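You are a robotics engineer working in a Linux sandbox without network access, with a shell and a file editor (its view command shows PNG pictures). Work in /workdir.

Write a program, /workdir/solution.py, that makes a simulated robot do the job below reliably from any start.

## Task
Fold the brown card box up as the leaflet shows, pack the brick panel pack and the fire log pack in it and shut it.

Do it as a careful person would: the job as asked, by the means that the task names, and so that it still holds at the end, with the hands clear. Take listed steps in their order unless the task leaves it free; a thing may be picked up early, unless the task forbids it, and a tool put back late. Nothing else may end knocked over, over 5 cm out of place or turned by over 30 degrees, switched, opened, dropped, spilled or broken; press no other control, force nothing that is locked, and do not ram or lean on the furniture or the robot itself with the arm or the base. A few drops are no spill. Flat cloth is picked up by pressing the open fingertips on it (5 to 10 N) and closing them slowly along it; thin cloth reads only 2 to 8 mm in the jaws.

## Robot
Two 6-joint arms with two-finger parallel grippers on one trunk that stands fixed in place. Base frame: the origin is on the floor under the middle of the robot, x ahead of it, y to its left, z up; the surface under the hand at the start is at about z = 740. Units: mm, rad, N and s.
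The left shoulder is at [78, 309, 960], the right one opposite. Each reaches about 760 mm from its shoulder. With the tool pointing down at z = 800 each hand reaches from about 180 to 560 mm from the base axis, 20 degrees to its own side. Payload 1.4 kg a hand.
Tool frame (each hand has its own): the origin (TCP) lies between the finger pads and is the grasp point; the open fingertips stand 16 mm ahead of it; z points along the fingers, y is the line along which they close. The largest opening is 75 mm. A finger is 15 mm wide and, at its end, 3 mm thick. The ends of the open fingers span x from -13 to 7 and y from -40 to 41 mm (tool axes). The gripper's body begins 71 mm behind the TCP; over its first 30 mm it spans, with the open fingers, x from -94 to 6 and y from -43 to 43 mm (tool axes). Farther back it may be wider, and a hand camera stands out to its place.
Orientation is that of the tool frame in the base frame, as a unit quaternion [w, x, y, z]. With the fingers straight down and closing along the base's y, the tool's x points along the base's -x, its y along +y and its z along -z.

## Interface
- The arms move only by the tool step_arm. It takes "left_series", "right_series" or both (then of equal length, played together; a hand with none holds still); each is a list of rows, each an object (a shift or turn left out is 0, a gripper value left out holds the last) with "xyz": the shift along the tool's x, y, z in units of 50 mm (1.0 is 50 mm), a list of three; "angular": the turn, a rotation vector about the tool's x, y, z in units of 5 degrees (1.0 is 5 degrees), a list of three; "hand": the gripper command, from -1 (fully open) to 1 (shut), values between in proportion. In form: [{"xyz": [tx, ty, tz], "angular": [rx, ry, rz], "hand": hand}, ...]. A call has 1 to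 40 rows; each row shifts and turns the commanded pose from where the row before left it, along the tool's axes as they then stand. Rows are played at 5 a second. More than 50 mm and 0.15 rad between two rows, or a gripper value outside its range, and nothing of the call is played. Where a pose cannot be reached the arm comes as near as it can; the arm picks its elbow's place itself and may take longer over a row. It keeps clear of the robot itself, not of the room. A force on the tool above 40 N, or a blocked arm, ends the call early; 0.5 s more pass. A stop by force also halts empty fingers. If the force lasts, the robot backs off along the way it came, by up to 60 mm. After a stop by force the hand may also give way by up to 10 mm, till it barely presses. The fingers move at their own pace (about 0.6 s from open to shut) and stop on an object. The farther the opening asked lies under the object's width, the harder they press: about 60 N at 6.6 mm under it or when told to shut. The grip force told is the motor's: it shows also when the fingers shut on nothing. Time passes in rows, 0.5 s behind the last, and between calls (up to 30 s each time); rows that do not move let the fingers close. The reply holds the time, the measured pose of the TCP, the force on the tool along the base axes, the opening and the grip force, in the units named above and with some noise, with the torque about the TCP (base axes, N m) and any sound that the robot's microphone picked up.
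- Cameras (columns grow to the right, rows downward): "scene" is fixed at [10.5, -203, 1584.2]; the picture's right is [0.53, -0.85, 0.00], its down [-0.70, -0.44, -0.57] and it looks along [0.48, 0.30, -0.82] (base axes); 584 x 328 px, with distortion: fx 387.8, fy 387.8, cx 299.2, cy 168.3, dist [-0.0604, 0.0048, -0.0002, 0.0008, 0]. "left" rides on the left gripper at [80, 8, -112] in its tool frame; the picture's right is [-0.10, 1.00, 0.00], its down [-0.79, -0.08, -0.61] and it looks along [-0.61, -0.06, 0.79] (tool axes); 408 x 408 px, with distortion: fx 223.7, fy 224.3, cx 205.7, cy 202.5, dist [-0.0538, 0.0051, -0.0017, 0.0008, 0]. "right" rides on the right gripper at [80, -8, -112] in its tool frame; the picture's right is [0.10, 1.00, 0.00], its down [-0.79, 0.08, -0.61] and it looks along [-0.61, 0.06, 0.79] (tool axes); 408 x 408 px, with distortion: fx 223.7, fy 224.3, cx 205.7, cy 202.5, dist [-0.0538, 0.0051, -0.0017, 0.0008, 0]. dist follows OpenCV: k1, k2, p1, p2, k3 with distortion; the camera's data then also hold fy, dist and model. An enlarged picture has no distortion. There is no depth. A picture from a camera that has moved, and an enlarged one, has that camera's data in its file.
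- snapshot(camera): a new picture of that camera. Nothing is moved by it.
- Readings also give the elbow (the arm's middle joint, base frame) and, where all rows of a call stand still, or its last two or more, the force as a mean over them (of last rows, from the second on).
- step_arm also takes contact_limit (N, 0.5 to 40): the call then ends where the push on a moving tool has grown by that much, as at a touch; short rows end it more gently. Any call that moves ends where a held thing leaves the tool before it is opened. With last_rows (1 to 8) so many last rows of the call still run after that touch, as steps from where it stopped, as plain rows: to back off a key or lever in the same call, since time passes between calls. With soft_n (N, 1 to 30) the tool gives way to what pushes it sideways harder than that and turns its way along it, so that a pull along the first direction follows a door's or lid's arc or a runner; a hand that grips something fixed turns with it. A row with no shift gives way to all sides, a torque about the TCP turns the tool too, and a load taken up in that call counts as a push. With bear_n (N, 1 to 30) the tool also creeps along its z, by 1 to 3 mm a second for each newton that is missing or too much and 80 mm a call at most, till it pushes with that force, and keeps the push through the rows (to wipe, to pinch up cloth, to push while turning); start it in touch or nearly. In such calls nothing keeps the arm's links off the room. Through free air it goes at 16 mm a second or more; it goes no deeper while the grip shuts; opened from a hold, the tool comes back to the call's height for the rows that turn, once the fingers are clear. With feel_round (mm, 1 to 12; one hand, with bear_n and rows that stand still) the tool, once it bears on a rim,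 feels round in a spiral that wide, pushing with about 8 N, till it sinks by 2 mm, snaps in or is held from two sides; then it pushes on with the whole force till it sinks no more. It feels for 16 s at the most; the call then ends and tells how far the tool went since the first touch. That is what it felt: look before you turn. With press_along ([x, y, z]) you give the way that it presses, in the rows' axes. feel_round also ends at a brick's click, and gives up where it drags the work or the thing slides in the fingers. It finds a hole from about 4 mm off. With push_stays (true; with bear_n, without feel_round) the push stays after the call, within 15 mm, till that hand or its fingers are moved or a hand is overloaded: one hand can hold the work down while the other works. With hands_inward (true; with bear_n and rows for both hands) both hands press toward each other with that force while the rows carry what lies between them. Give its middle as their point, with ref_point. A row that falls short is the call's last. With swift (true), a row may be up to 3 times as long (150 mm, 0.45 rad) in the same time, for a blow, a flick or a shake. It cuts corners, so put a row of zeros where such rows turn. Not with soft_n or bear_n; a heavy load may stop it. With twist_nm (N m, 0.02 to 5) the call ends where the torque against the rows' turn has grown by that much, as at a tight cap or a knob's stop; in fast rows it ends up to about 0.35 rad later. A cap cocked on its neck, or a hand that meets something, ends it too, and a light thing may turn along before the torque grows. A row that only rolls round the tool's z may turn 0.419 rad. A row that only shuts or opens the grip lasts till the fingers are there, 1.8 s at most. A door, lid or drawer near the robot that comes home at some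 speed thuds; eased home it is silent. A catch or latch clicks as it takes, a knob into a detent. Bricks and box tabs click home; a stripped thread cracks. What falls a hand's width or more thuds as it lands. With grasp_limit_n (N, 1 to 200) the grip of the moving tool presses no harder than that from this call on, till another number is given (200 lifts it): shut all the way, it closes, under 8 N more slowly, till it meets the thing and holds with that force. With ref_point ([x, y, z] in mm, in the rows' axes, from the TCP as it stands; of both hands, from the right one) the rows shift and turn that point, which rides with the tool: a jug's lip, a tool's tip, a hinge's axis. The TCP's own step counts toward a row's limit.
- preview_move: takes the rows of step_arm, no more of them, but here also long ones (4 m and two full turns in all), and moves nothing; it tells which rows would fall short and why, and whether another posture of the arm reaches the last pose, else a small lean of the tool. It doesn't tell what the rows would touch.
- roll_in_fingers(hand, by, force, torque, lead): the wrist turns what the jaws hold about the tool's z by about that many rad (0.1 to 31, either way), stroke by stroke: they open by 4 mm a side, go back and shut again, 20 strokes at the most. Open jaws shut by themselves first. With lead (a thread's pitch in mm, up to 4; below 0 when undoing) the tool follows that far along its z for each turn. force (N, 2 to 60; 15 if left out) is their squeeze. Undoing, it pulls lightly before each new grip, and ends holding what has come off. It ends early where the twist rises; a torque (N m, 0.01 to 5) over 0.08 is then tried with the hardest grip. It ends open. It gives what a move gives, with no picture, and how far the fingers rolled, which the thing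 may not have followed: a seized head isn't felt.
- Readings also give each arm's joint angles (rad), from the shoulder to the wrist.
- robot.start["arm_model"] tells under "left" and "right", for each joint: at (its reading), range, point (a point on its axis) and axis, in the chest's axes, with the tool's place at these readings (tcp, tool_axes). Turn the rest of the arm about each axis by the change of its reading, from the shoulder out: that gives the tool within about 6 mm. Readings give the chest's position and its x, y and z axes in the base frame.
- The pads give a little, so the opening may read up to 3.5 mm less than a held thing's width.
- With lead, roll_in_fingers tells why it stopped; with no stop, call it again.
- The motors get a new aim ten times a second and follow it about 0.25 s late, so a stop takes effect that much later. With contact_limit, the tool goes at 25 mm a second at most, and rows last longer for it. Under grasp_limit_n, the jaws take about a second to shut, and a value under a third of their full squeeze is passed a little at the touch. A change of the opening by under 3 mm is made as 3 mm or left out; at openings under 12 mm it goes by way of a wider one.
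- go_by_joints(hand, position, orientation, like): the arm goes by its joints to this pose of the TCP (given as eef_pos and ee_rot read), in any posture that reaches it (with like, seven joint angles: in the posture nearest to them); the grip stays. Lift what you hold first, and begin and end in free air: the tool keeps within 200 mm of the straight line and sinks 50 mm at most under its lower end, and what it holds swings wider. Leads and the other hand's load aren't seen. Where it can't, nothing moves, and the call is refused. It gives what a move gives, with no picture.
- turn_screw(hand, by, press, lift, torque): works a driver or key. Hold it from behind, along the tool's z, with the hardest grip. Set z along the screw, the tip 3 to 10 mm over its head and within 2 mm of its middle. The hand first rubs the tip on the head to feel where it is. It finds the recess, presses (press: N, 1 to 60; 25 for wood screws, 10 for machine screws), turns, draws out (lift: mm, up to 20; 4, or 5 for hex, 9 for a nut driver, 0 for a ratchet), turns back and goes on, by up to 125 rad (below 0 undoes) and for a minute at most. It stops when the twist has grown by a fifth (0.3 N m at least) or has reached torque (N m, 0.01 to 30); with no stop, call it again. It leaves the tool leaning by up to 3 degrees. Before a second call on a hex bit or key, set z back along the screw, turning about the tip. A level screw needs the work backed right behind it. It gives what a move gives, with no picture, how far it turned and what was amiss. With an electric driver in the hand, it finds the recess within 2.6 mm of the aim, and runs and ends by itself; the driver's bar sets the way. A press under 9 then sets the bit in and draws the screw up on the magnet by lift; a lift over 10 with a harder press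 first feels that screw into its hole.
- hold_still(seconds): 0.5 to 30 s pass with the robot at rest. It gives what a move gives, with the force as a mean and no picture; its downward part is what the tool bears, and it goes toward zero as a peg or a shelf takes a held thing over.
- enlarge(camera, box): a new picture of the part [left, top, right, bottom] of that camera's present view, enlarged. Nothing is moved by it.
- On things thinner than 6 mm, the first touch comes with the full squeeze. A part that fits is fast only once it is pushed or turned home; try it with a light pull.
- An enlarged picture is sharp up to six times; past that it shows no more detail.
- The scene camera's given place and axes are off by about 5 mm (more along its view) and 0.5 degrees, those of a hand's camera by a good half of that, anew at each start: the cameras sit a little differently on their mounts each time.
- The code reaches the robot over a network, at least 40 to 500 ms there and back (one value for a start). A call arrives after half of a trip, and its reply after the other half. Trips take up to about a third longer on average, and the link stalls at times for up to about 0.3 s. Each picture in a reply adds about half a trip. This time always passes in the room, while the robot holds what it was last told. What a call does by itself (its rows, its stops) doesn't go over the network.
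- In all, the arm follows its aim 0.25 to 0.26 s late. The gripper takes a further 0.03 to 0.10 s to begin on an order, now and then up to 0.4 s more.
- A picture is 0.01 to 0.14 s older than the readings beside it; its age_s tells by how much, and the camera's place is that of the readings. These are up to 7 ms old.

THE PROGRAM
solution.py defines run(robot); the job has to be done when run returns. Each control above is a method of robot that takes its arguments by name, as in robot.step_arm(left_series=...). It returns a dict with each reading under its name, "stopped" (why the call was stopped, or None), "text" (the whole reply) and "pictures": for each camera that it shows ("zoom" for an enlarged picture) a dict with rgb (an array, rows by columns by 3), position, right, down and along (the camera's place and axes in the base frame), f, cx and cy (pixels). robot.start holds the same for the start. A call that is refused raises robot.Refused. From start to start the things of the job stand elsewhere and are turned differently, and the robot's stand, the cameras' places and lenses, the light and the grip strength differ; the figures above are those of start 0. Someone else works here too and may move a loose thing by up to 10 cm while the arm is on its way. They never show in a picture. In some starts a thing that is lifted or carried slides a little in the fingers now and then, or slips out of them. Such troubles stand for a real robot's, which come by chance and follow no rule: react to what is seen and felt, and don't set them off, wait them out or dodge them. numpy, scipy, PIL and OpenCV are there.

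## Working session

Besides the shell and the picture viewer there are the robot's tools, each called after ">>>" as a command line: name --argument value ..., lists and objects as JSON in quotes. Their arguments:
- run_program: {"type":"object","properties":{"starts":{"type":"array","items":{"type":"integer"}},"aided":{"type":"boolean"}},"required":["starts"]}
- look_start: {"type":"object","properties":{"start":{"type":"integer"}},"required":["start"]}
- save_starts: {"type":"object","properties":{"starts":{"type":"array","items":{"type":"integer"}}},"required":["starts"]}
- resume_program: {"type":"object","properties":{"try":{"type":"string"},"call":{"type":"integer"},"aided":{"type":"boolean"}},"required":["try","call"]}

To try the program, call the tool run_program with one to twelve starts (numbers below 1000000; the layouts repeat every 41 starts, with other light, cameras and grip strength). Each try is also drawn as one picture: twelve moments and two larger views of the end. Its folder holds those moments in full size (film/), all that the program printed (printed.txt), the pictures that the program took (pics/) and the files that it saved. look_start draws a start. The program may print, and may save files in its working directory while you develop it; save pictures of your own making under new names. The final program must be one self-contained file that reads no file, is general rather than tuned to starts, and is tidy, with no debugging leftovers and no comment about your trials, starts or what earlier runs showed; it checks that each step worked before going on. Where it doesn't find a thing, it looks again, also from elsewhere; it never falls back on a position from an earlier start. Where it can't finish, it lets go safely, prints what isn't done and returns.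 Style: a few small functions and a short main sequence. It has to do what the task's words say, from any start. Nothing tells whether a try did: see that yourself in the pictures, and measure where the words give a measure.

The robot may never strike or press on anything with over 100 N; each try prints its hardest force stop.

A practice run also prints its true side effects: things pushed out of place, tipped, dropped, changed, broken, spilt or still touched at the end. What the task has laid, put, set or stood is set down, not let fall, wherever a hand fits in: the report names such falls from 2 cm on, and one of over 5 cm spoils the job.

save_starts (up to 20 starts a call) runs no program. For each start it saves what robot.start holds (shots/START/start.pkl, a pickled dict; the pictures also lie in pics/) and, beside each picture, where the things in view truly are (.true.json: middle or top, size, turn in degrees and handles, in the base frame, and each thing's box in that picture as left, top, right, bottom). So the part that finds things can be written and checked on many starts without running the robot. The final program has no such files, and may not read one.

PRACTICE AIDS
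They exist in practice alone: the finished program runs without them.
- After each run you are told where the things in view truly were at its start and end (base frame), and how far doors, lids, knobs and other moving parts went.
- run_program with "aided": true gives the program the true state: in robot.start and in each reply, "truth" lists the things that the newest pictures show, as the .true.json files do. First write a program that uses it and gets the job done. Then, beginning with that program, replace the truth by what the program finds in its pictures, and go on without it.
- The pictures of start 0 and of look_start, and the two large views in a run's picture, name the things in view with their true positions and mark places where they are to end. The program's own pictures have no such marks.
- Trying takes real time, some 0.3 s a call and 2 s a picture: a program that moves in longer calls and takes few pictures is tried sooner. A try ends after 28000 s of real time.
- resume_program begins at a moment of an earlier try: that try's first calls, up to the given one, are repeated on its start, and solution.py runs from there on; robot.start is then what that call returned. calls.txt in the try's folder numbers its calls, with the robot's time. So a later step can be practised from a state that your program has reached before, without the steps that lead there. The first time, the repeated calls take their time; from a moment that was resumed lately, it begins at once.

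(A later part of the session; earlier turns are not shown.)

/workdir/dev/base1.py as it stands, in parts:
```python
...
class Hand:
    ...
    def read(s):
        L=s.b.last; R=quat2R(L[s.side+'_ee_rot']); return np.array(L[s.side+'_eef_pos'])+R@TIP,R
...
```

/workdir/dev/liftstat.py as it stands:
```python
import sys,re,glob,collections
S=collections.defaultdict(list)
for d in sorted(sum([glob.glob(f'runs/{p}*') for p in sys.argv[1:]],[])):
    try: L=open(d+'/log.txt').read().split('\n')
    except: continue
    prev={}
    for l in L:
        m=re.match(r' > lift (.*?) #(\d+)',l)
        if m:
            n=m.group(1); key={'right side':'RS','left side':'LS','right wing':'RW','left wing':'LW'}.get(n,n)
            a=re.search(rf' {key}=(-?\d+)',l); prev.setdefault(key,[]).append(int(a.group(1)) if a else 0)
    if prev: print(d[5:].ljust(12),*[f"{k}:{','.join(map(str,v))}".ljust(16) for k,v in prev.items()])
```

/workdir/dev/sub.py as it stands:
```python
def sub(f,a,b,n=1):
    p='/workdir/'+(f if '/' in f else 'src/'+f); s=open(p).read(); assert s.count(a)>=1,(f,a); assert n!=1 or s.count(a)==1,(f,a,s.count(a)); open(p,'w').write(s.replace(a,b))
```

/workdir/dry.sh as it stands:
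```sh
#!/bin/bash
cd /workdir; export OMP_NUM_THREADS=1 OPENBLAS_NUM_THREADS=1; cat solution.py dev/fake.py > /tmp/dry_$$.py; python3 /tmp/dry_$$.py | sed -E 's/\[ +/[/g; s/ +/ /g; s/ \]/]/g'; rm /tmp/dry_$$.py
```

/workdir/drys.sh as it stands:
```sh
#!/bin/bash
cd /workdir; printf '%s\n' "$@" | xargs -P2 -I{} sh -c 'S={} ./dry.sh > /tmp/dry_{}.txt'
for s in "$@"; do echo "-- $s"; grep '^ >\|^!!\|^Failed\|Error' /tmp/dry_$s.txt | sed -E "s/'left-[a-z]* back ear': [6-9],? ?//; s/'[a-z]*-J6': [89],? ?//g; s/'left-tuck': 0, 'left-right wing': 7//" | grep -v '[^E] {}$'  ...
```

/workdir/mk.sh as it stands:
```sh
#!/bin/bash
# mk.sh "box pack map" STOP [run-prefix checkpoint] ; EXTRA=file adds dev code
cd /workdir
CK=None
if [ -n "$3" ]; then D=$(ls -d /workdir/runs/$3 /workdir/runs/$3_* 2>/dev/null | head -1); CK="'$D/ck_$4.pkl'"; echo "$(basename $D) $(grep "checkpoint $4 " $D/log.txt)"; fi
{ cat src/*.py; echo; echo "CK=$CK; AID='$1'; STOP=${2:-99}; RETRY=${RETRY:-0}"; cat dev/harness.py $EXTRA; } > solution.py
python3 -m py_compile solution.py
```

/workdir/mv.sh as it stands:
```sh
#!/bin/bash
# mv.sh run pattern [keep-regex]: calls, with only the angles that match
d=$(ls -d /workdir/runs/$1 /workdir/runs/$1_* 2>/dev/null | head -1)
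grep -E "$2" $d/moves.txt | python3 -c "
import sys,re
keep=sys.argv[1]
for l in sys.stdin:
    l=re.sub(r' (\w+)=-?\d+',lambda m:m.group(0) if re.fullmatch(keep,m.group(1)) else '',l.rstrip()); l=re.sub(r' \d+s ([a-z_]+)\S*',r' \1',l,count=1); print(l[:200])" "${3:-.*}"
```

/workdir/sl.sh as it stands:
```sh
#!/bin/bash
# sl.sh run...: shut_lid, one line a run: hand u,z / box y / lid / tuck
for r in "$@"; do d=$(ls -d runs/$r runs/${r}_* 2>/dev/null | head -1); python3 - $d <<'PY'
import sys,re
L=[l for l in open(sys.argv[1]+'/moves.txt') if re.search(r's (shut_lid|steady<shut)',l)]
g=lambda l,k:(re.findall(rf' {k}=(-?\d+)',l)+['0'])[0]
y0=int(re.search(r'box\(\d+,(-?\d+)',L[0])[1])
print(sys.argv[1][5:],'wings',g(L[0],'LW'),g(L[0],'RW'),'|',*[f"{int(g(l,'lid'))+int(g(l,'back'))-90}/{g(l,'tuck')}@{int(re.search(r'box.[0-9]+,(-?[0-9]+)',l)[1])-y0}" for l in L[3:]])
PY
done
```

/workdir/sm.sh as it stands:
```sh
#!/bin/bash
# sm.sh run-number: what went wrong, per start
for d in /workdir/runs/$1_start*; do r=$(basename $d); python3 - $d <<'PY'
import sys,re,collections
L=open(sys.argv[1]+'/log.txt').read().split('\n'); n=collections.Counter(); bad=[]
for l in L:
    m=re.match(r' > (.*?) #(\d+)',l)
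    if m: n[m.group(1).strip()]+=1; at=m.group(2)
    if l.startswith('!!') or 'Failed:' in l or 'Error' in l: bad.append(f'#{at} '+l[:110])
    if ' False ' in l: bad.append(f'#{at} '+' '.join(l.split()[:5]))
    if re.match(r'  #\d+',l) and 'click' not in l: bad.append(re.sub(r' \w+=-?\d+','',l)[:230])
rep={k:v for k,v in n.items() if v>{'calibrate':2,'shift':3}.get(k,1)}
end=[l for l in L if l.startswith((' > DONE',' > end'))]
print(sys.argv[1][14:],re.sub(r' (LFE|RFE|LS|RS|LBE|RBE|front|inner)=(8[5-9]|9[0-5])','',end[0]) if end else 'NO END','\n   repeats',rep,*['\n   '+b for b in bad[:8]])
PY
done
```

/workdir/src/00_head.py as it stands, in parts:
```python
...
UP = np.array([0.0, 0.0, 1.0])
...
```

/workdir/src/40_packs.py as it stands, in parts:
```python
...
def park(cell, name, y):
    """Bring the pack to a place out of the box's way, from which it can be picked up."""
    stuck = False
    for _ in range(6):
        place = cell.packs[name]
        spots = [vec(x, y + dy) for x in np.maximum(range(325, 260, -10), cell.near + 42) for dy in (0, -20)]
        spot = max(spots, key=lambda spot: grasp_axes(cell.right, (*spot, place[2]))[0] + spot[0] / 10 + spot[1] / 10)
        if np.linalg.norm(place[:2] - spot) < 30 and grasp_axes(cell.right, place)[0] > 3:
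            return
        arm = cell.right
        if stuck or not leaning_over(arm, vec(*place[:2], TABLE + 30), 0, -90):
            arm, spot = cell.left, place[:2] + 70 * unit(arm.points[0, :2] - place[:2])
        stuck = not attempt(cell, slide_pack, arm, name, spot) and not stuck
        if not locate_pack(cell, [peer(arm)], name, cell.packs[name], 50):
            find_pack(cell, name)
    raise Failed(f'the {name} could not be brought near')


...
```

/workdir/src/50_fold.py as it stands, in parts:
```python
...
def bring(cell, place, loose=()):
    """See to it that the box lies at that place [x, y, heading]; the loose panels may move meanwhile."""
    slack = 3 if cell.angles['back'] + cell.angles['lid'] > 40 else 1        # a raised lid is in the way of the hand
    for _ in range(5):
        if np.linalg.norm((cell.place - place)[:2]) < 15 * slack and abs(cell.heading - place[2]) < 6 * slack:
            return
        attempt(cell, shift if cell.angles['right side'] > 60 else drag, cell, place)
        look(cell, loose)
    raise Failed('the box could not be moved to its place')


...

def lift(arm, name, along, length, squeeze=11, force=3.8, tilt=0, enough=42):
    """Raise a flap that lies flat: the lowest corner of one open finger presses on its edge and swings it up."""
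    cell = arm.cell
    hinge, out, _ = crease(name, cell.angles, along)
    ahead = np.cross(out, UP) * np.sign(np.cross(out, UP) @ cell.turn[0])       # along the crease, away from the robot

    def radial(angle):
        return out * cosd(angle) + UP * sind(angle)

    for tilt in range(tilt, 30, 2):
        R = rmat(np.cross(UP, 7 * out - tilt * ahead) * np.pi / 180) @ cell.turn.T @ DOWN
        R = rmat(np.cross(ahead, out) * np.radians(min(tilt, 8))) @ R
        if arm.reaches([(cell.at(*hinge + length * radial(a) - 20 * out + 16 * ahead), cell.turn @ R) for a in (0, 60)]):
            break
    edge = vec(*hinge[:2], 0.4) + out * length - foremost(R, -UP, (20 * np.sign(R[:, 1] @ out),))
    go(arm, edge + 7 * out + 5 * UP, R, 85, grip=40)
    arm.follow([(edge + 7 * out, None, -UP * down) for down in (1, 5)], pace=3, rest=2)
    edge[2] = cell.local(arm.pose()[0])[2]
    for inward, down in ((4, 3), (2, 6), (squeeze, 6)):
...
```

```bash
cd /workdir; grep -hE 'LIFT|Error|Failed' runs/089*/log.txt; ./mv.sh 089 'hold|lift' RS | tail -22 | cut -c1-100
```

```text
LIFT right side {'lean': 11, 'f': 3.0} tilt 0 (2,1.6)=0 (0,0.7)=0 (4,2.6)=0 (8,19.6)=18 (16,34.6)=38 (61,60.6)=24 -> 24 box(397,69;-1)
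#224 travel L[0.9 33.2 76.3] e[0.9 1.2 1.3] w0.0 box(397,68;-1)
#225 go L[-0.8 34.2 12.3] e[-0.8 2.2 0.5] w0.0 box(397,68;-1)
#226 settle L[0.4 31.9 12.7] e[0.4 -0.1 0.8] w0.0 box(397,68;-1)
#227 hold L[-6. 34.8 0.3] e[-6. 2.8 -4.6] w0.0 box(397,68;-1)
#228 travel R[7.5 -113.4 85.5] e[1.1 1.3 0.5] w40.0 box(397,68;-1)
#229 go R[4.5 -114.3 9.9] e[-1.9 0.3 0.7] w40.0 box(397,68;-1)
#230 settle R[5.7 -114.5 8.7] e[-0.6 0.2 -0.5] w40.0 box(397,68;-1)
#231 lift R[3.2 -117.5 2.3] e[-3.2 -2.8 -1.9] w39.9 box(397,68;-1)
#232 lift R[4.7 -105.7 3.9] e[-1.6 1.9 1.6] w40.4 box(397,68;-1)
#233 lift R[4.8 -107.4 3.] e[-1.5 0.2 0.7] w39.9 box(397,68;-1)
#234 lift R[4.8 -103.2 4.9] e[-1.6 4.4 2.6] w40.9 box(397,69;-1)
#235 lift R[5.5 -99.2 21.9] e[-0.9 7.3 9.] w40.9 box(397,69;-1) RS=18
#236 lift R[5.2 -91.7 36.9] e[-1.1 8.2 7.7] w40.8 box(397,69;-1) RS=38
#237 lift R[12.5 -46.5 62.9] e[6.1 42.2 21.] w40.0 box(397,69;-1) RS=24
#238 lift R[13.4 -65.3 79.7] e[0.9 -0.8 4.9] w40.0 box(397,69;-1) RS=24
```

```bash
cd /workdir; python3 - <<'E'
exec(open('dev/sub.py').read())
f='src/50_fold.py'
sub(f,"squeeze=11, force=3.8,","squeeze=11, force=3,")
sub(f,"np.cross(UP, 7 * out - tilt * ahead)","np.cross(UP, 11 * out - tilt * ahead)")
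sub('src/90_main.py',"    for _ in range(5):\n        bring","    for _ in range(6):\n        bring")
E
grep -E 'pack' runs/083_start4/log.txt | head -30 | cut -c1-150; cat dev/v2*; cat off.sh; for s in 11 12 14 15 16; do grep -hE '^   pack' runs/083_start$s/log.txt | awk '{printf "%s%s ", substr($3,1,1),$5}'; echo; done
```

```text
   pack v5 bric True 0.71 [ 416. -205.  -81.] d[ 4. -8.  1.]
   pack v6 fire True 0.68 [ 683. -135. -118.] d[ 9.5 -6.8  1.6]
   pack v8 bric False 0.33 [ 420. -213.  100.]
 > slide_pack brick panel pack #86 box(333,20;-15) 
   pack v9 bric True 0.44 [ 346. -186.  -80.] d[ 17.  -61.5   0. ]
   pack v10 bric False 0.34 [ 363.  -247.5  100. ]
 > slide_pack brick panel pack #95 box(333,20;-15) 
   pack v11 bric True 0.55 [ 346. -186.  -80.] d[-7.  -8.5  0.2]
   pack v12 bric True 0.74 [ 346. -186.  -80.] d[ 2.  -3.5  5.2]
 > slide_pack brick panel pack #111 box(333,20;-15) 
   pack v13 bric True 0.79 [ 323. -429. -127.] d[ 3.8 -7.  -1. ]
   pack v14 fire True 0.83 [ 683. -135. -118.] d[ 5.  -6.2  1. ]
 > slide_pack fire log pack #135 box(298,47;-25) 
   pack v15 fire True 0.67 [ 314. -324. -141.] d[ 4.  -7.5 -1.5]
   pack v39 fire True 0.77 [ 314. -324. -141.] d[ 4.5 -4.5  0.5]
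 > put_in fire log pack #786 box(368,-20;90) front=89 inner=88 LBE=97 LFE=90 LS=90 LW=92 RBE=95 RFE=90 RS=89 RW=88 top=91 tuck=56
   pack v41 fire True 0.58 [397. -18. -90.] d[ 4.5 -3.   1.2]
   pack v42 bric True 0.82 [ 323. -429. -127.] d[ 4.2 -4.8  0.1]
 > put_in brick panel pack #822 box(368,-20;90) front=89 inner=88 LBE=97 LFE=90 LS=90 LW=92 RBE=95 RFE=90 RS=89 RW=88 top=91 tuck=56
   pack v44 bric True 0.82 [339. -19. -91.] d[ 5.5 -2.5  0.5]
import glob
recs=sys.argv[1:] or os.environ['R'].split()
ims=[]
for r in recs:
    run_,n=r.split(':'); f=glob.glob(f'/workdir/runs/{run_}/v{int(n):03d}_pack.pkl')[0]
    c,views,(name,centre,reach),T=load(f); t=true_state(T)[2][name]
    P=grid(t,62,0.8); inbox=np.abs(c.local(vec(*t[:2],TABLE))[:2]).max()<64; P[...,2]+=PACKS[name][2]+THICK*inbox
    v=max(views,key=lambda v:v.values(np.ones_like(v.light),P).mean()/np.linalg.norm(v.pose[0]-P[70,70]))
    rgb=np.stack([v.values(v.pic['rgb'][...,k].astype(np.float32),P) for k in range(3)],-1).astype(np.uint8)
    L=v.values(v.likeness(name),P); L=np.stack([127+127*L]*3,-1).astype(np.uint8)
    o=((placed(pack_faces(name),t)[0][:,:2]-P[0,0,:2])/0.8).astype(np.int32); cv2.polylines(L,[o],True,(255,0,0))
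    im=np.vstack([rgb,L]); im=np.ascontiguousarray(im); cv2.putText(im,r[-6:],(2,12),0,0.4,(0,0,255)); ims.append(im)
while len(ims)%7: ims.append(ims[0]*0)
cv2.imwrite('/workdir/pics/a.png',np.vstack([np.hstack(ims[i:i+7]) for i in range(0,len(ims),7)])[...,::-1])
#!/bin/bash
# run a script offline with the library
cd /workdir; export OMP_NUM_THREADS=1 OPENBLAS_NUM_THREADS=1; { cat src/*.py; echo; echo "CK=None; AID=str(); STOP=99; RETRY=9"; cat dev/harness.py dev/plot.py; cat "$@"; } > /tmp/off_$$.py; python3 /tmp/off_$$.py; rm /tmp/off_$$.py
b0.71 f0.66 b0.80 b0.84 f0.85 f0.75 f0.80 f0.68 b0.84 b0.84 
b0.69 f0.59 b0.81 b0.74 f0.77 f0.67 f0.76 f0.69 b0.82 b0.84 
b0.78 f0.70 b0.79 b0.82 f0.20 f0.91 f0.87 f0.77 f0.75 f0.60 b0.81 b0.84 
b0.76 f0.69 b0.83 b0.88 f0.26 f0.84 f0.90 f0.64 f0.86 f0.57 b0.87 b0.85 
b0.77 f0.65 b0.78 b0.82 f0.65 f0.81 f0.79 f0.29 b0.87 b0.83 
```

```bash
cd /workdir; ./mk.sh "box pack map" 99; ./drys.sh 18 19 1 2 3 6 | grep -v ": 9}"; RETRY=12 ./mk.sh "" 99
```

```text
-- 18
-- 19
-- 1
-- 2
-- 3
-- 6
```

>>> run_program --starts '[18,19,1,2,3,6]' --aided true

```text
start 18: the program ran to its end; ended at 1715 s after 877 calls; force stops 0; side effects: none; picture: runs/090_start18/film.png
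truly, at the start (base frame, mm): brown card box middle [427.0, 148.0, 741.0], turned -57.0 degrees; brick panel pack middle [635.0, -135.0, 748.0], turned 180.0 degrees; brown card box inside top [429.0, 149.0, 743.0], turned -57.0 degrees; fire log pack middle [495.0, -157.0, 748.0], turned 87.0 degrees; brown card box wall top middle [328.0, 83.0, 741.0], turned to -0.0 degrees (shut 90.0, open 0.0); brown card box inner wall middle [304.0, 68.0, 741.0], turned to -0.0 degrees (shut 90.0, open 0.0); brown card box front wall middle [352.0, 99.0, 741.0], turned to -0.0 degrees (shut 90.0, open 0.0); brown card box left front ear middle [296.0, 184.0, 741.0], turned to -0.0 degrees (shut 90.0, open 0.0); brown card box left side middle [371.0, 234.0, 741.0], turned to -0.0 degrees (shut 90.0, open 0.0); brown card box right front ear middle [408.0, 13.0, 741.0], turned to -0.0 degrees (shut 90.0, open 0.0); brown card box right side middle [483.0, 63.0, 741.0], turned to -0.0 degrees (shut 90.0, open 0.0); brown card box back wall middle [502.0, 197.0, 741.0], turned to -0.0 degrees (shut 90.0, open 0.0); brown card box left back ear middle [446.0, 282.0, 741.0], turned to 0.0 degrees (shut 90.0, open 0.0); brass tie rod middle [505.0, -259.0, 836.0], turned 90.0 degrees; stair tread middle [482.0, -370.0, 773.0], turned 96.0 degrees; brown card box right back ear middle [558.0, 111.0, 741.0], turned to 0.0 degrees (shut 90.0, open 0.0)
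truly, at the end (base frame, mm): brown card box wall top middle [364.0, -78.0, 793.0], turned to 90.0 degrees (shut 90.0, open 0.0); brass tie rod middle [505.0, -259.0, 836.0], turned 90.0 degrees; brown card box front wall middle [364.0, -81.0, 767.0], turned to 89.4 degrees (shut 90.0, open 0.0); brown card box inner wall middle [364.0, -74.0, 767.0], turned to 89.3 degrees (shut 90.0, open 0.0); brown card box lid flap middle [365.0, -70.0, 766.0], turned to 85.4 degrees (shut 90.0, open 0.0); brown card box lid middle [365.0, -11.0, 790.0], turned to 94.5 degrees (shut 90.0, open 0.0); brown card box left lid wing middle [293.0, -12.0, 771.0], turned to 91.6 degrees (shut 90.0, open 0.0); brown card box left side middle [288.0, -17.0, 767.0], turned to 89.7 degrees (shut 90.0, open 0.0); brown card box back wall middle [365.0, 48.0, 767.0], turned to 88.3 degrees (shut 90.0, open 0.0); brown card box right side middle [441.0, -17.0, 767.0], turned to 89.7 degrees (shut 90.0, open 0.0); stair tread middle [482.0, -370.0, 773.0], turned 96.0 degrees; stair tread middle [603.0, -257.0, 773.0], turned 84.0 degrees; stair tread middle [546.0, -368.0, 773.0], turned 95.0 degrees
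truly, parts that move: brown card box wall top turns from 90 (shut) to 0 (open) degrees: -0 at the start, -0 to 98.3 on the way, 90 at the end; brown card box inner wall turns from 90 (shut) to 0 (open) degrees: -0 at the start, -0 to 106.4 on the way, 89.3 at the end; brown card box front wall turns from 90 (shut) to 0 (open) degrees: -0 at the start, -0.1 to 90.5 on the way, 89.4 at the end; brown card box left front ear turns from 90 (shut) to 0 (open) degrees: -0 at the start, -37.3 to 150.2 on the way, 89.6 at the end; brown card box left side turns from 90 (shut) to 0 (open) degrees: -0 at the start, -0 to 149.1 on the way, 89.7 at the end; brown card box right front ear turns from 90 (shut) to 0 (open) degrees: -0 at the start, -32.2 to 150.5 on the way, 89.6 at the end; brown card box right side turns from 90 (shut) to 0 (open) degrees: -0 at the start, -0 to 147.8 on the way, 89.7 at the end; brown card box back wall turns from 90 (shut) to 0 (open) degrees: -0 at the start, -2.3 to 90.7 on the way, 88.3 at the end

start 19: the program ran to its end; ended at 2072 s after 1030 calls; force stops 0; side effects: none; picture: runs/090_start19/film.png
truly, at the start (base frame, mm): brown card box middle [335.0, 110.0, 741.0], turned -80.0 degrees; brick panel pack middle [530.0, -39.0, 748.0], turned -95.0 degrees; brown card box inside top [337.0, 110.0, 743.0], turned -80.0 degrees; fire log pack middle [410.0, -112.0, 748.0], turned 57.0 degrees; brown card box left side middle [318.0, 211.0, 741.0], turned to -0.0 degrees (shut 90.0, open 0.0); brown card box left back ear middle [406.0, 225.0, 741.0], turned to 0.0 degrees (shut 90.0, open 0.0); brown card box back wall middle [424.0, 125.0, 741.0], turned to -0.0 degrees (shut 90.0, open 0.0);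 brown card box left front ear middle [229.0, 195.0, 741.0], turned to -0.0 degrees (shut 90.0, open 0.0); brown card box front wall middle [247.0, 95.0, 741.0], turned to -0.0 degrees (shut 90.0, open 0.0); stair tread middle [433.0, -643.0, 773.0], turned -94.0 degrees; brown card box left lid wing middle [495.0, 229.0, 741.0], turned to 0.0 degrees (shut 90.0, open 0.0); brown card box lid middle [507.0, 139.0, 741.0], turned to -0.0 degrees (shut 90.0, open 0.0); brown card box wall top middle [218.0, 90.0, 741.0], turned to -0.0 degrees (shut 90.0, open 0.0); brown card box right side middle [352.0, 9.0, 741.0], turned to -0.0 degrees (shut 90.0, open 0.0); brown card box right back ear middle [440.0, 24.0, 741.0], turned to 0.0 degrees (shut 90.0, open 0.0); stair floor board middle [525.0, -480.0, 771.0], turned -90.0 degrees
truly, at the end (base frame, mm): brass tie rod middle [455.0, -209.0, 836.0], turned 90.0 degrees; brown card box wall top middle [367.0, -31.0, 792.0], turned to 90.7 degrees (shut 90.0, open 0.0); brown card box front wall middle [366.0, -34.0, 767.0], turned to 89.4 degrees (shut 90.0, open 0.0); brown card box inner wall middle [367.0, -27.0, 767.0], turned to 88.5 degrees (shut 90.0, open 0.0); brown card box lid flap middle [367.0, -23.0, 768.0], turned to 85.7 degrees (shut 90.0, open 0.0); brown card box lid middle [367.0, 37.0, 791.0], turned to 94.1 degrees (shut 90.0, open 0.0); brown card box left lid wing middle [295.0, 35.0, 772.0], turned to 90.0 degrees (shut 90.0, open 0.0); brown card box left side middle [290.0, 31.0, 767.0], turned to 89.5 degrees (shut 90.0, open 0.0); brown card box back wall middle [368.0, 95.0, 767.0], turned to 87.6 degrees (shut 90.0, open 0.0); brown card box right side middle [444.0, 29.0, 767.0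], turned to 89.5 degrees (shut 90.0, open 0.0); stair tread middle [432.0, -320.0, 773.0], turned 96.0 degrees; stair tread middle [553.0, -207.0, 773.0], turned 84.0 degrees; stair tread middle [496.0, -318.0, 773.0], turned 95.0 degrees; stair tread middle [561.0, -321.0, 773.0], turned 90.0 degrees
truly, parts that move: brown card box left side turns from 90 (shut) to 0 (open) degrees: -0 at the start, -0 to 146.9 on the way, 89.5 at the end; brown card box left back ear turns from 90 (shut) to 0 (open) degrees: 0 at the start, -28 to 162.3 on the way, 89.5 at the end; brown card box back wall turns from 90 (shut) to 0 (open) degrees: -0 at the start, -1.5 to 90.8 on the way, 87.6 at the end; brown card box left front ear turns from 90 (shut) to 0 (open) degrees: -0 at the start, -28.1 to 150 on the way, 89.6 at the end; brown card box front wall turns from 90 (shut) to 0 (open) degrees: -0 at the start, -0.1 to 90.7 on the way, 89.4 at the end; brown card box left lid wing turns from 90 (shut) to 0 (open) degrees: 0 at the start, 0 to 152.5 on the way, 90 at the end; brown card box lid turns from 90 (shut) to 0 (open) degrees: -0 at the start, -0 to 94.1 on the way, 94.1 at the end; brown card box wall top turns from 90 (shut) to 0 (open) degrees: -0 at the start, -0 to 98.5 on the way, 90.7 at the end

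start 1: the program ran to its end; ended at 1665 s after 834 calls; force stops 0; side effects: none; picture: runs/090_start1/film.png
truly, at the start (base frame, mm): brown card box middle [319.0, 97.0, 741.0], turned -76.0 degrees; brick panel pack middle [478.0, -90.0, 748.0], turned 90.0 degrees; brown card box inside top [321.0, 98.0, 743.0], turned -76.0 degrees; fire log pack middle [566.0, -95.0, 748.0], turned 38.0 degrees; brown card box left side middle [295.0, 197.0, 741.0], turned to -0.0 degrees (shut 90.0, open 0.0); brown card box left back ear middle [381.0, 218.0, 741.0], turned to 0.0 degrees (shut 90.0, open 0.0); brown card box back wall middle [406.0, 119.0, 741.0], turned to -0.0 degrees (shut 90.0, open 0.0); brown card box left front ear middle [207.0, 175.0, 741.0], turned to -0.0 degrees (shut 90.0, open 0.0); brown card box left lid wing middle [469.0, 228.0, 741.0], turned to 0.0 degrees (shut 90.0, open 0.0); stair tread middle [434.0, -642.0, 773.0], turned -94.0 degrees; brown card box lid middle [488.0, 139.0, 741.0], turned to -0.0 degrees (shut 90.0, open 0.0); brown card box front wall middle [232.0, 76.0, 741.0], turned to -0.0 degrees (shut 90.0, open 0.0); stair tread middle [433.0, -320.0, 773.0], turned 96.0 degrees; stair floor board middle [525.0, -480.0, 771.0], turned -90.0 degrees; stair tread middle [500.0, -638.0, 773.0], turned -85.0 degrees; brown card box wall top middle [204.0, 69.0, 741.0], turned to -0.0 degrees (shut 90.0, open 0.0)
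truly, at the end (base frame, mm): brown card box middle [316.0, 80.0, 742.0], turned -89.0 degrees; brick panel pack middle [325.0, -385.0, 748.0], turned 49.0 degrees; brown card box inside top [317.0, 80.0, 743.0], turned -89.0 degrees; fire log pack middle [301.0, -278.0, 748.0], turned 20.0 degrees; brass tie rod middle [455.0, -208.0, 836.0], turned 90.0 degrees; brown card box left side middle [315.0, 157.0, 767.0], turned to 89.2 degrees (shut 90.0, open 0.0); brown card box right side middle [316.0, 3.0, 767.0], turned to 89.3 degrees (shut 90.0, open 0.0); brown card box wall top middle [255.0, 79.0, 793.0], turned to 90.5 degrees (shut 90.0, open 0.0); brown card box left back ear middle [373.0, 129.0, 767.0], turned to 96.4 degrees (shut 90.0, open 0.0); brown card box right back ear middle [373.0, 32.0, 767.0], turned to 96.9 degrees (shut 90.0, open 0.0); brown card box inner wall middle [258.0, 79.0, 767.0], turned to 88.7 degrees (shut 90.0, open 0.0); brown card box front wall middle [251.0, 79.0, 767.0], turned to 89.4 degrees (shut 90.0, open 0.0); brown card box back wall middle [405.0, 81.0, 742.0], turned to -0.0 degrees (shut 90.0, open 0.0); brown card box left lid wing middle [492.0, 172.0, 742.0], turned to 0.6 degrees (shut 90.0, open 0.0); brown card box right lid wing middle [494.0, -9.0, 742.0], turned to 0.3 degrees (shut 90.0, open 0.0); brown card box lid middle [490.0, 82.0, 741.0], turned to 0.0 degrees (shut 90.0, open 0.0)
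truly, parts that move: brown card box left side turns from 90 (shut) to 0 (open) degrees: -0 at the start, -0 to 147.7 on the way, 89.2 at the end; brown card box left back ear turns from 90 (shut) to 0 (open) degrees: 0 at the start, -31.5 to 161.8 on the way, 96.4 at the end; brown card box back wall turns from 90 (shut) to 0 (open) degrees: -0 at the start, -1.3 to 2 on the way, -0 at the end; brown card box left front ear turns from 90 (shut) to 0 (open) degrees: -0 at the start, -31.5 to 149.8 on the way, 89.6 at the end; brown card box left lid wing turns from 90 (shut) to 0 (open) degrees: 0 at the start, 0 to 0.7 on the way, 0.6 at the end; brown card box lid turns from 90 (shut) to 0 (open) degrees: -0 at the start, -0 to 1.1 on the way, 0 at the end; brown card box front wall turns from 90 (shut) to 0 (open) degrees: -0 at the start, -0.1 to 90.6 on the way, 89.4 at the end; brown card box wall top turns from 90 (shut) to 0 (open) degrees: -0 at the start, -0 to 98.4 on the way, 90.5 at the end

start 2: the program ran to its end; ended at 1943 s after 955 calls; force stops 0; side effects: none; picture: runs/090_start2/film.png
truly, at the start (base frame, mm): brown card box middle [410.0, 29.0, 741.0], turned -57.0 degrees; brick panel pack middle [583.0, -103.0, 748.0], turned -12.0 degrees; brown card box inside top [411.0, 30.0, 743.0], turned -57.0 degrees; fire log pack middle [537.0, -213.0, 748.0], turned -56.0 degrees; brown card box left side middle [354.0, 114.0, 741.0], turned to -0.0 degrees (shut 90.0, open 0.0); brown card box left front ear middle [279.0, 65.0, 741.0], turned to -0.0 degrees (shut 90.0, open 0.0); brown card box left back ear middle [428.0, 163.0, 741.0], turned to 0.0 degrees (shut 90.0, open 0.0); brown card box front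 wall middle [335.0, -20.0, 741.0], turned to -0.0 degrees (shut 90.0, open 0.0); brown card box wall top middle [311.0, -36.0, 741.0], turned to -0.0 degrees (shut 90.0, open 0.0); brown card box back wall middle [485.0, 78.0, 741.0], turned to -0.0 degrees (shut 90.0, open 0.0); brown card box inner wall middle [287.0, -52.0, 741.0], turned to -0.0 degrees (shut 90.0, open 0.0); brown card box left lid wing middle [508.0, 202.0, 741.0], turned to 0.0 degrees (shut 90.0, open 0.0); brown card box right side middle [466.0, -56.0, 741.0], turned to -0.0 degrees (shut 90.0, open 0.0); brown card box lid middle [555.0, 125.0, 741.0], turned to -0.0 degrees (shut 90.0, open 0.0); brown card box right front ear middle [391.0, -106.0, 741.0], turned to -0.0 degrees (shut 90.0, open 0.0); stair tread middle [532.0, -470.0, 773.0], turned 96.0 degrees
truly, at the end (base frame, mm): brown card box wall top middle [374.0, -136.0, 793.0], turned to 89.7 degrees (shut 90.0, open 0.0); brown card box lid middle [374.0, -68.0, 789.0], turned to 95.5 degrees (shut 90.0, open 0.0); brown card box front wall middle [374.0, -139.0, 767.0], turned to 89.4 degrees (shut 90.0, open 0.0); brown card box inner wall middle [374.0, -132.0, 767.0], turned to 89.5 degrees (shut 90.0, open 0.0); brown card box lid flap middle [374.0, -127.0, 765.0], turned to 84.2 degrees (shut 90.0, open 0.0); brown card box left lid wing middle [302.0, -69.0, 770.0], turned to 92.3 degrees (shut 90.0, open 0.0); brown card box left side middle [297.0, -74.0, 767.0], turned to 89.8 degrees (shut 90.0, open 0.0); brown card box right side middle [450.0, -75.0, 767.0], turned to 89.9 degrees (shut 90.0, open 0.0); brown card box back wall middle [374.0, -9.0, 767.0], turned to 87.7 degrees (shut 90.0, open 0.0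); brass tie rod middle [555.0, -359.0, 836.0], turned 90.0 degrees
truly, parts that move: brown card box left side turns from 90 (shut) to 0 (open) degrees: -0 at the start, -0 to 147.1 on the way, 89.8 at the end; brown card box left front ear turns from 90 (shut) to 0 (open) degrees: -0 at the start, -29.2 to 150.5 on the way, 89.6 at the end; brown card box left back ear turns from 90 (shut) to 0 (open) degrees: 0 at the start, -29.1 to 157.2 on the way, 89.6 at the end; brown card box front wall turns from 90 (shut) to 0 (open) degrees: -0 at the start, -0.1 to 90.6 on the way, 89.4 at the end; brown card box wall top turns from 90 (shut) to 0 (open) degrees: -0 at the start, -0 to 98.5 on the way, 89.7 at the end; brown card box back wall turns from 90 (shut) to 0 (open) degrees: -0 at the start, -1.5 to 90.7 on the way, 87.7 at the end; brown card box inner wall turns from 90 (shut) to 0 (open) degrees: -0 at the start, -0 to 107.4 on the way, 89.5 at the end; brown card box left lid wing turns from 90 (shut) to 0 (open) degrees: 0 at the start, 0 to 157.1 on the way, 92.3 at the end

start 3: the program ran to its end; ended at 1664 s after 900 calls; force stops 0; side effects: none; picture: runs/090_start3/film.png
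truly, at the start (base frame, mm): brown card box middle [403.0, 33.0, 741.0], turned -55.0 degrees; brick panel pack middle [519.0, -160.0, 748.0], turned -110.0 degrees; brown card box inside top [405.0, 34.0, 743.0], turned -55.0 degrees; fire log pack middle [631.0, -52.0, 748.0], turned 162.0 degrees; brown card box left side middle [345.0, 117.0, 741.0], turned to -0.0 degrees (shut 90.0, open 0.0); brown card box left front ear middle [271.0, 66.0, 741.0], turned to -0.0 degrees (shut 90.0, open 0.0); brown card box left back ear middle [419.0, 167.0, 741.0], turned to 0.0 degrees (shut 90.0, open 0.0); brass tie rod middle [505.0, -309.0, 836.0], turned 90.0 degrees; brown card box right front ear middle [387.0, -102.0, 741.0], turned to -0.0 degrees (shut 90.0, open 0.0); brown card box inner wall middle [282.0, -51.0, 741.0], turned to -0.0 degrees (shut 90.0, open 0.0); brown card box front wall middle [329.0, -18.0, 741.0], turned to -0.0 degrees (shut 90.0, open 0.0); brown card box wall top middle [306.0, -35.0, 741.0], turned to -0.0 degrees (shut 90.0, open 0.0); brown card box back wall middle [477.0, 84.0, 741.0], turned to -0.0 degrees (shut 90.0, open 0.0); brown card box left lid wing middle [498.0, 208.0, 741.0], turned to 0.0 degrees (shut 90.0, open 0.0); brown card box right side middle [461.0, -52.0, 741.0], turned to -0.0 degrees (shut 90.0, open 0.0); brown card box lid middle [547.0, 131.0, 741.0], turned to -0.0 degrees (shut 90.0, open 0.0)
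truly, at the end (base frame, mm): brown card box wall top middle [382.0, -129.0, 793.0], turned to 90.1 degrees (shut 90.0, open 0.0); brass tie rod middle [505.0, -309.0, 836.0], turned 90.0 degrees; brown card box lid middle [381.0, -61.0, 789.0], turned to 95.1 degrees (shut 90.0, open 0.0); brown card box front wall middle [382.0, -132.0, 767.0], turned to 89.4 degrees (shut 90.0, open 0.0); brown card box inner wall middle [382.0, -125.0, 767.0], turned to 89.1 degrees (shut 90.0, open 0.0); brown card box lid flap middle [382.0, -121.0, 765.0], turned to 84.7 degrees (shut 90.0, open 0.0); brown card box left lid wing middle [309.0, -64.0, 771.0], turned to 89.9 degrees (shut 90.0, open 0.0); brown card box left side middle [304.0, -69.0, 767.0], turned to 89.8 degrees (shut 90.0, open 0.0); brown card box right side middle [458.0, -67.0, 767.0], turned to 89.7 degrees (shut 90.0, open 0.0); brown card box back wall middle [380.0, -3.0, 767.0], turned to 87.9 degrees (shut 90.0, open 0.0); stair tread middle [603.0, -307.0, 773.0], turned 84.0 degrees
truly, parts that move: brown card box left side turns from 90 (shut) to 0 (open) degrees: -0 at the start, -0 to 146.7 on the way, 89.8 at the end; brown card box left front ear turns from 90 (shut) to 0 (open) degrees: -0 at the start, -27.9 to 149.9 on the way, 89.6 at the end; brown card box left back ear turns from 90 (shut) to 0 (open) degrees: 0 at the start, -27.9 to 162.3 on the way, 89.8 at the end; brown card box right front ear turns from 90 (shut) to 0 (open) degrees: -0 at the start, -27 to 150.1 on the way, 89.6 at the end; brown card box inner wall turns from 90 (shut) to 0 (open) degrees: -0 at the start, -0 to 108 on the way, 89.1 at the end; brown card box front wall turns from 90 (shut) to 0 (open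) degrees: -0 at the start, -0.1 to 90.6 on the way, 89.4 at the end; brown card box wall top turns from 90 (shut) to 0 (open) degrees: -0 at the start, -0 to 98.4 on the way, 90.1 at the end; brown card box back wall turns from 90 (shut) to 0 (open) degrees: -0 at the start, -1.7 to 90.7 on the way, 87.9 at the end

start 6: the program ran to its end; ended at 2283 s after 1034 calls; force stops 0; side effects: none; picture: runs/090_start6/film.png
truly, at the start (base frame, mm): brown card box middle [344.0, -49.0, 741.0], turned -55.0 degrees; brick panel pack middle [658.0, -84.0, 748.0], turned 74.0 degrees; brown card box inside top [346.0, -48.0, 743.0], turned -55.0 degrees; fire log pack middle [428.0, -237.0, 748.0], turned 141.0 degrees; brass tie rod middle [505.0, -309.0, 836.0], turned 90.0 degrees; brown card box right front ear middle [330.0, -184.0, 741.0], turned to -0.0 degrees (shut 90.0, open 0.0); brown card box inner wall middle [224.0, -134.0, 741.0], turned to -0.0 degrees (shut 90.0, open 0.0); brown card box wall top middle [248.0, -117.0, 741.0], turned to -0.0 degrees (shut 90.0, open 0.0); brown card box right side middle [403.0, -132.0, 741.0], turned to -0.0 degrees (shut 90.0, open 0.0); brown card box front wall middle [271.0, -101.0, 741.0], turned to -0.0 degrees (shut 90.0, open 0.0); brown card box right back ear middle [476.0, -80.0, 741.0], turned to 0.0 degrees (shut 90.0, open 0.0); brown card box left front ear middle [212.0, -18.0, 741.0], turned to -0.0 degrees (shut 90.0, open 0.0); stair tread middle [482.0, -420.0, 773.0], turned 96.0 degrees; brown card box back wall middle [418.0, 3.0, 741.0], turned to -0.0 degrees (shut 90.0, open 0.0); brown card box left side middle [285.0, 35.0, 741.0], turned to -0.0 degrees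 (shut 90.0, open 0.0); stair tread middle [603.0, -307.0, 773.0], turned 84.0 degrees
truly, at the end (base frame, mm): brown card box wall top middle [368.0, -126.0, 792.0], turned to 92.5 degrees (shut 90.0, open 0.0); brown card box front wall middle [368.0, -130.0, 767.0], turned to 89.4 degrees (shut 90.0, open 0.0); brown card box lid middle [369.0, -58.0, 790.0], turned to 95.2 degrees (shut 90.0, open 0.0); brown card box inner wall middle [368.0, -122.0, 767.0], turned to 86.7 degrees (shut 90.0, open 0.0); brown card box lid flap middle [368.0, -118.0, 766.0], turned to 84.5 degrees (shut 90.0, open 0.0); brass tie rod middle [505.0, -309.0, 836.0], turned 90.0 degrees; brown card box left lid wing middle [298.0, -59.0, 771.0], turned to 92.4 degrees (shut 90.0, open 0.0); brown card box left side middle [292.0, -64.0, 767.0], turned to 89.8 degrees (shut 90.0, open 0.0); brown card box right front ear middle [472.0, -138.0, 767.0], turned to -67.6 degrees (shut 90.0, open 0.0); brown card box right side middle [446.0, -66.0, 767.0], turned to 89.8 degrees (shut 90.0, open 0.0); brown card box back wall middle [370.0, 0.0, 767.0], turned to 87.7 degrees (shut 90.0, open 0.0); stair tread middle [482.0, -420.0, 773.0], turned 96.0 degrees; stair tread middle [603.0, -307.0, 773.0], turned 84.0 degrees
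truly, parts that move: brown card box right front ear turns from 90 (shut) to 0 (open) degrees: -0 at the start, -70.9 to -0 on the way, -67.6 at the end; brown card box inner wall turns from 90 (shut) to 0 (open) degrees: -0 at the start, -0 to 101.5 on the way, 86.7 at the end; brown card box wall top turns from 90 (shut) to 0 (open) degrees: -0 at the start, -0 to 96.3 on the way, 92.5 at the end; brown card box right side turns from 90 (shut) to 0 (open) degrees: -0 at the start, -0 to 158.6 on the way, 89.8 at the end; brown card box front wall turns from 90 (shut) to 0 (open) degrees: -0 at the start, -0.1 to 90.6 on the way, 89.4 at the end; brown card box right back ear turns from 90 (shut) to 0 (open) degrees: 0 at the start, -70.8 to 158.2 on the way, 89.7 at the end; brown card box left front ear turns from 90 (shut) to 0 (open) degrees: -0 at the start, -31.3 to 150.3 on the way, 89.6 at the end; brown card box back wall turns from 90 (shut) to 0 (open) degrees: -0 at the start, -0.7 to 90.7 on the way, 87.7 at the end
```

```bash
cd /workdir; ./sm.sh 090; ./sl.sh 090_start{18,19,1,2,3,6}; python3 dev/liftstat.py 090
```

```text
090_start1  > end #828 box(316,80;1) LBE=96 RBE=97 top=90 
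   repeats {'lift right side': 3, 'fold_side right': 2, 'lift left side': 3, 'lift right wing': 6, 'fold_wing right': 6} 
   #821 <run_path>.Failed: the right wing would not stay folded
090_start18  > DONE #877 box(365,-17;90) back=88 LW=92 lid=94 RW=89 top=90 tuck=85 
   repeats {'drag': 2, 'lift left side': 2}
090_start19  > DONE #1030 box(367,30;89) back=88 LW=90 lid=94 RW=88 top=91 tuck=86 
   repeats {'slide_pack fire log pack': 2, 'slide_pack brick panel pack': 2, 'drag': 2, 'lift left side': 2, 'lift right wing': 3, 'fold_wing right': 3, 'lift left wing': 2, 'fold_wing left': 2, 'lift tuck': 2, 'fold_tuck': 2}
090_start2  > DONE #955 box(374,-75;90) back=88 LW=92 lid=96 RW=89 top=90 tuck=84 
   repeats {'lift right side': 2, 'lift left side': 4, 'fold_side left': 2, 'shift': 5}
090_start3  > DONE #900 box(381,-68;91) back=88 LW=90 lid=95 RW=88 top=90 tuck=85 
   repeats {'lift right side': 2, 'lift right wing': 2, 'fold_wing right': 2}
090_start6  > DONE #1034 box(369,-65;89) back=88 LW=92 lid=95 RFE=-68 RW=91 top=92 tuck=84 
   repeats {'drag': 2, 'lift left side': 2, 'fold_side left': 2, 'fold_ear right front': 6, 'lift left wing': 2, 'fold_wing left': 2}
090_start18 wings 93 89 | 14/56@0 34/56@0 47/56@0 58/56@0 58/54@-2 58/53@-2 63/53@-3 63/53@-3 61/60@-4 64/67@-3 63/88@-3 64/110@-3 71/110@-1 73/104@0 77/94@1 92/86@1 93/86@1 92/85@1
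090_start19 wings 90 88 | 12/53@0 31/53@0 43/53@0 53/53@0 53/53@-2 54/53@-2 59/53@-2 59/53@-2 58/69@-2 61/77@1 61/88@2 62/106@2 70/110@2 74/105@2 76/94@4 91/87@4 92/86@4 92/86@4
090_start2 wings 93 89 | 13/59@0 32/59@0 46/59@0 57/59@0 55/59@-4 55/58@-5 60/58@-5 60/58@-5 60/67@-5 63/78@-5 63/91@-2 64/112@-2 71/112@-2 73/109@0 77/94@0 91/87@0 94/84@0 94/84@0
090_start3 wings 91 89 | 11/56@0 29/56@0 45/56@0 55/56@0 53/56@-2 53/56@-3 59/56@-3 59/56@-3 58/72@-4 61/78@0 63/91@2 63/110@2 69/113@3 72/113@3 76/94@4 91/87@4 93/85@4 93/85@4
090_start6 wings 93 91 | 12/56@0 32/56@0 46/56@0 56/56@0 55/56@-5 55/56@-5 59/56@-5 59/56@-5 60/70@-5 63/74@1 63/88@2 63/108@2 71/109@2 73/108@2 77/94@2 92/86@2 93/85@2 93/84@2
090_start1   RS:9,38,53       LS:0,3,26        front:20         RW:0,0,0,0,0,0  
090_start18  RS:19            LS:0,17          front:20         RW:23            LW:23            tuck:24         
090_start19  RS:8             LS:7,33          front:23         RW:0,0,23        LW:9,43          tuck:7,35       
090_start2   RS:5,36          LS:0,0,2,26      front:18         RW:24            LW:26            tuck:27         
090_start3   RS:9,34          LS:17            front:11         RW:9,48          LW:24            tuck:25         
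090_start6   RS:20            LS:4,38          front:22         RW:45            LW:8,44          tuck:25         Traceback (most recent call last):
  File "<stdin>", line 4, in <module>
IndexError: list index out of range
```

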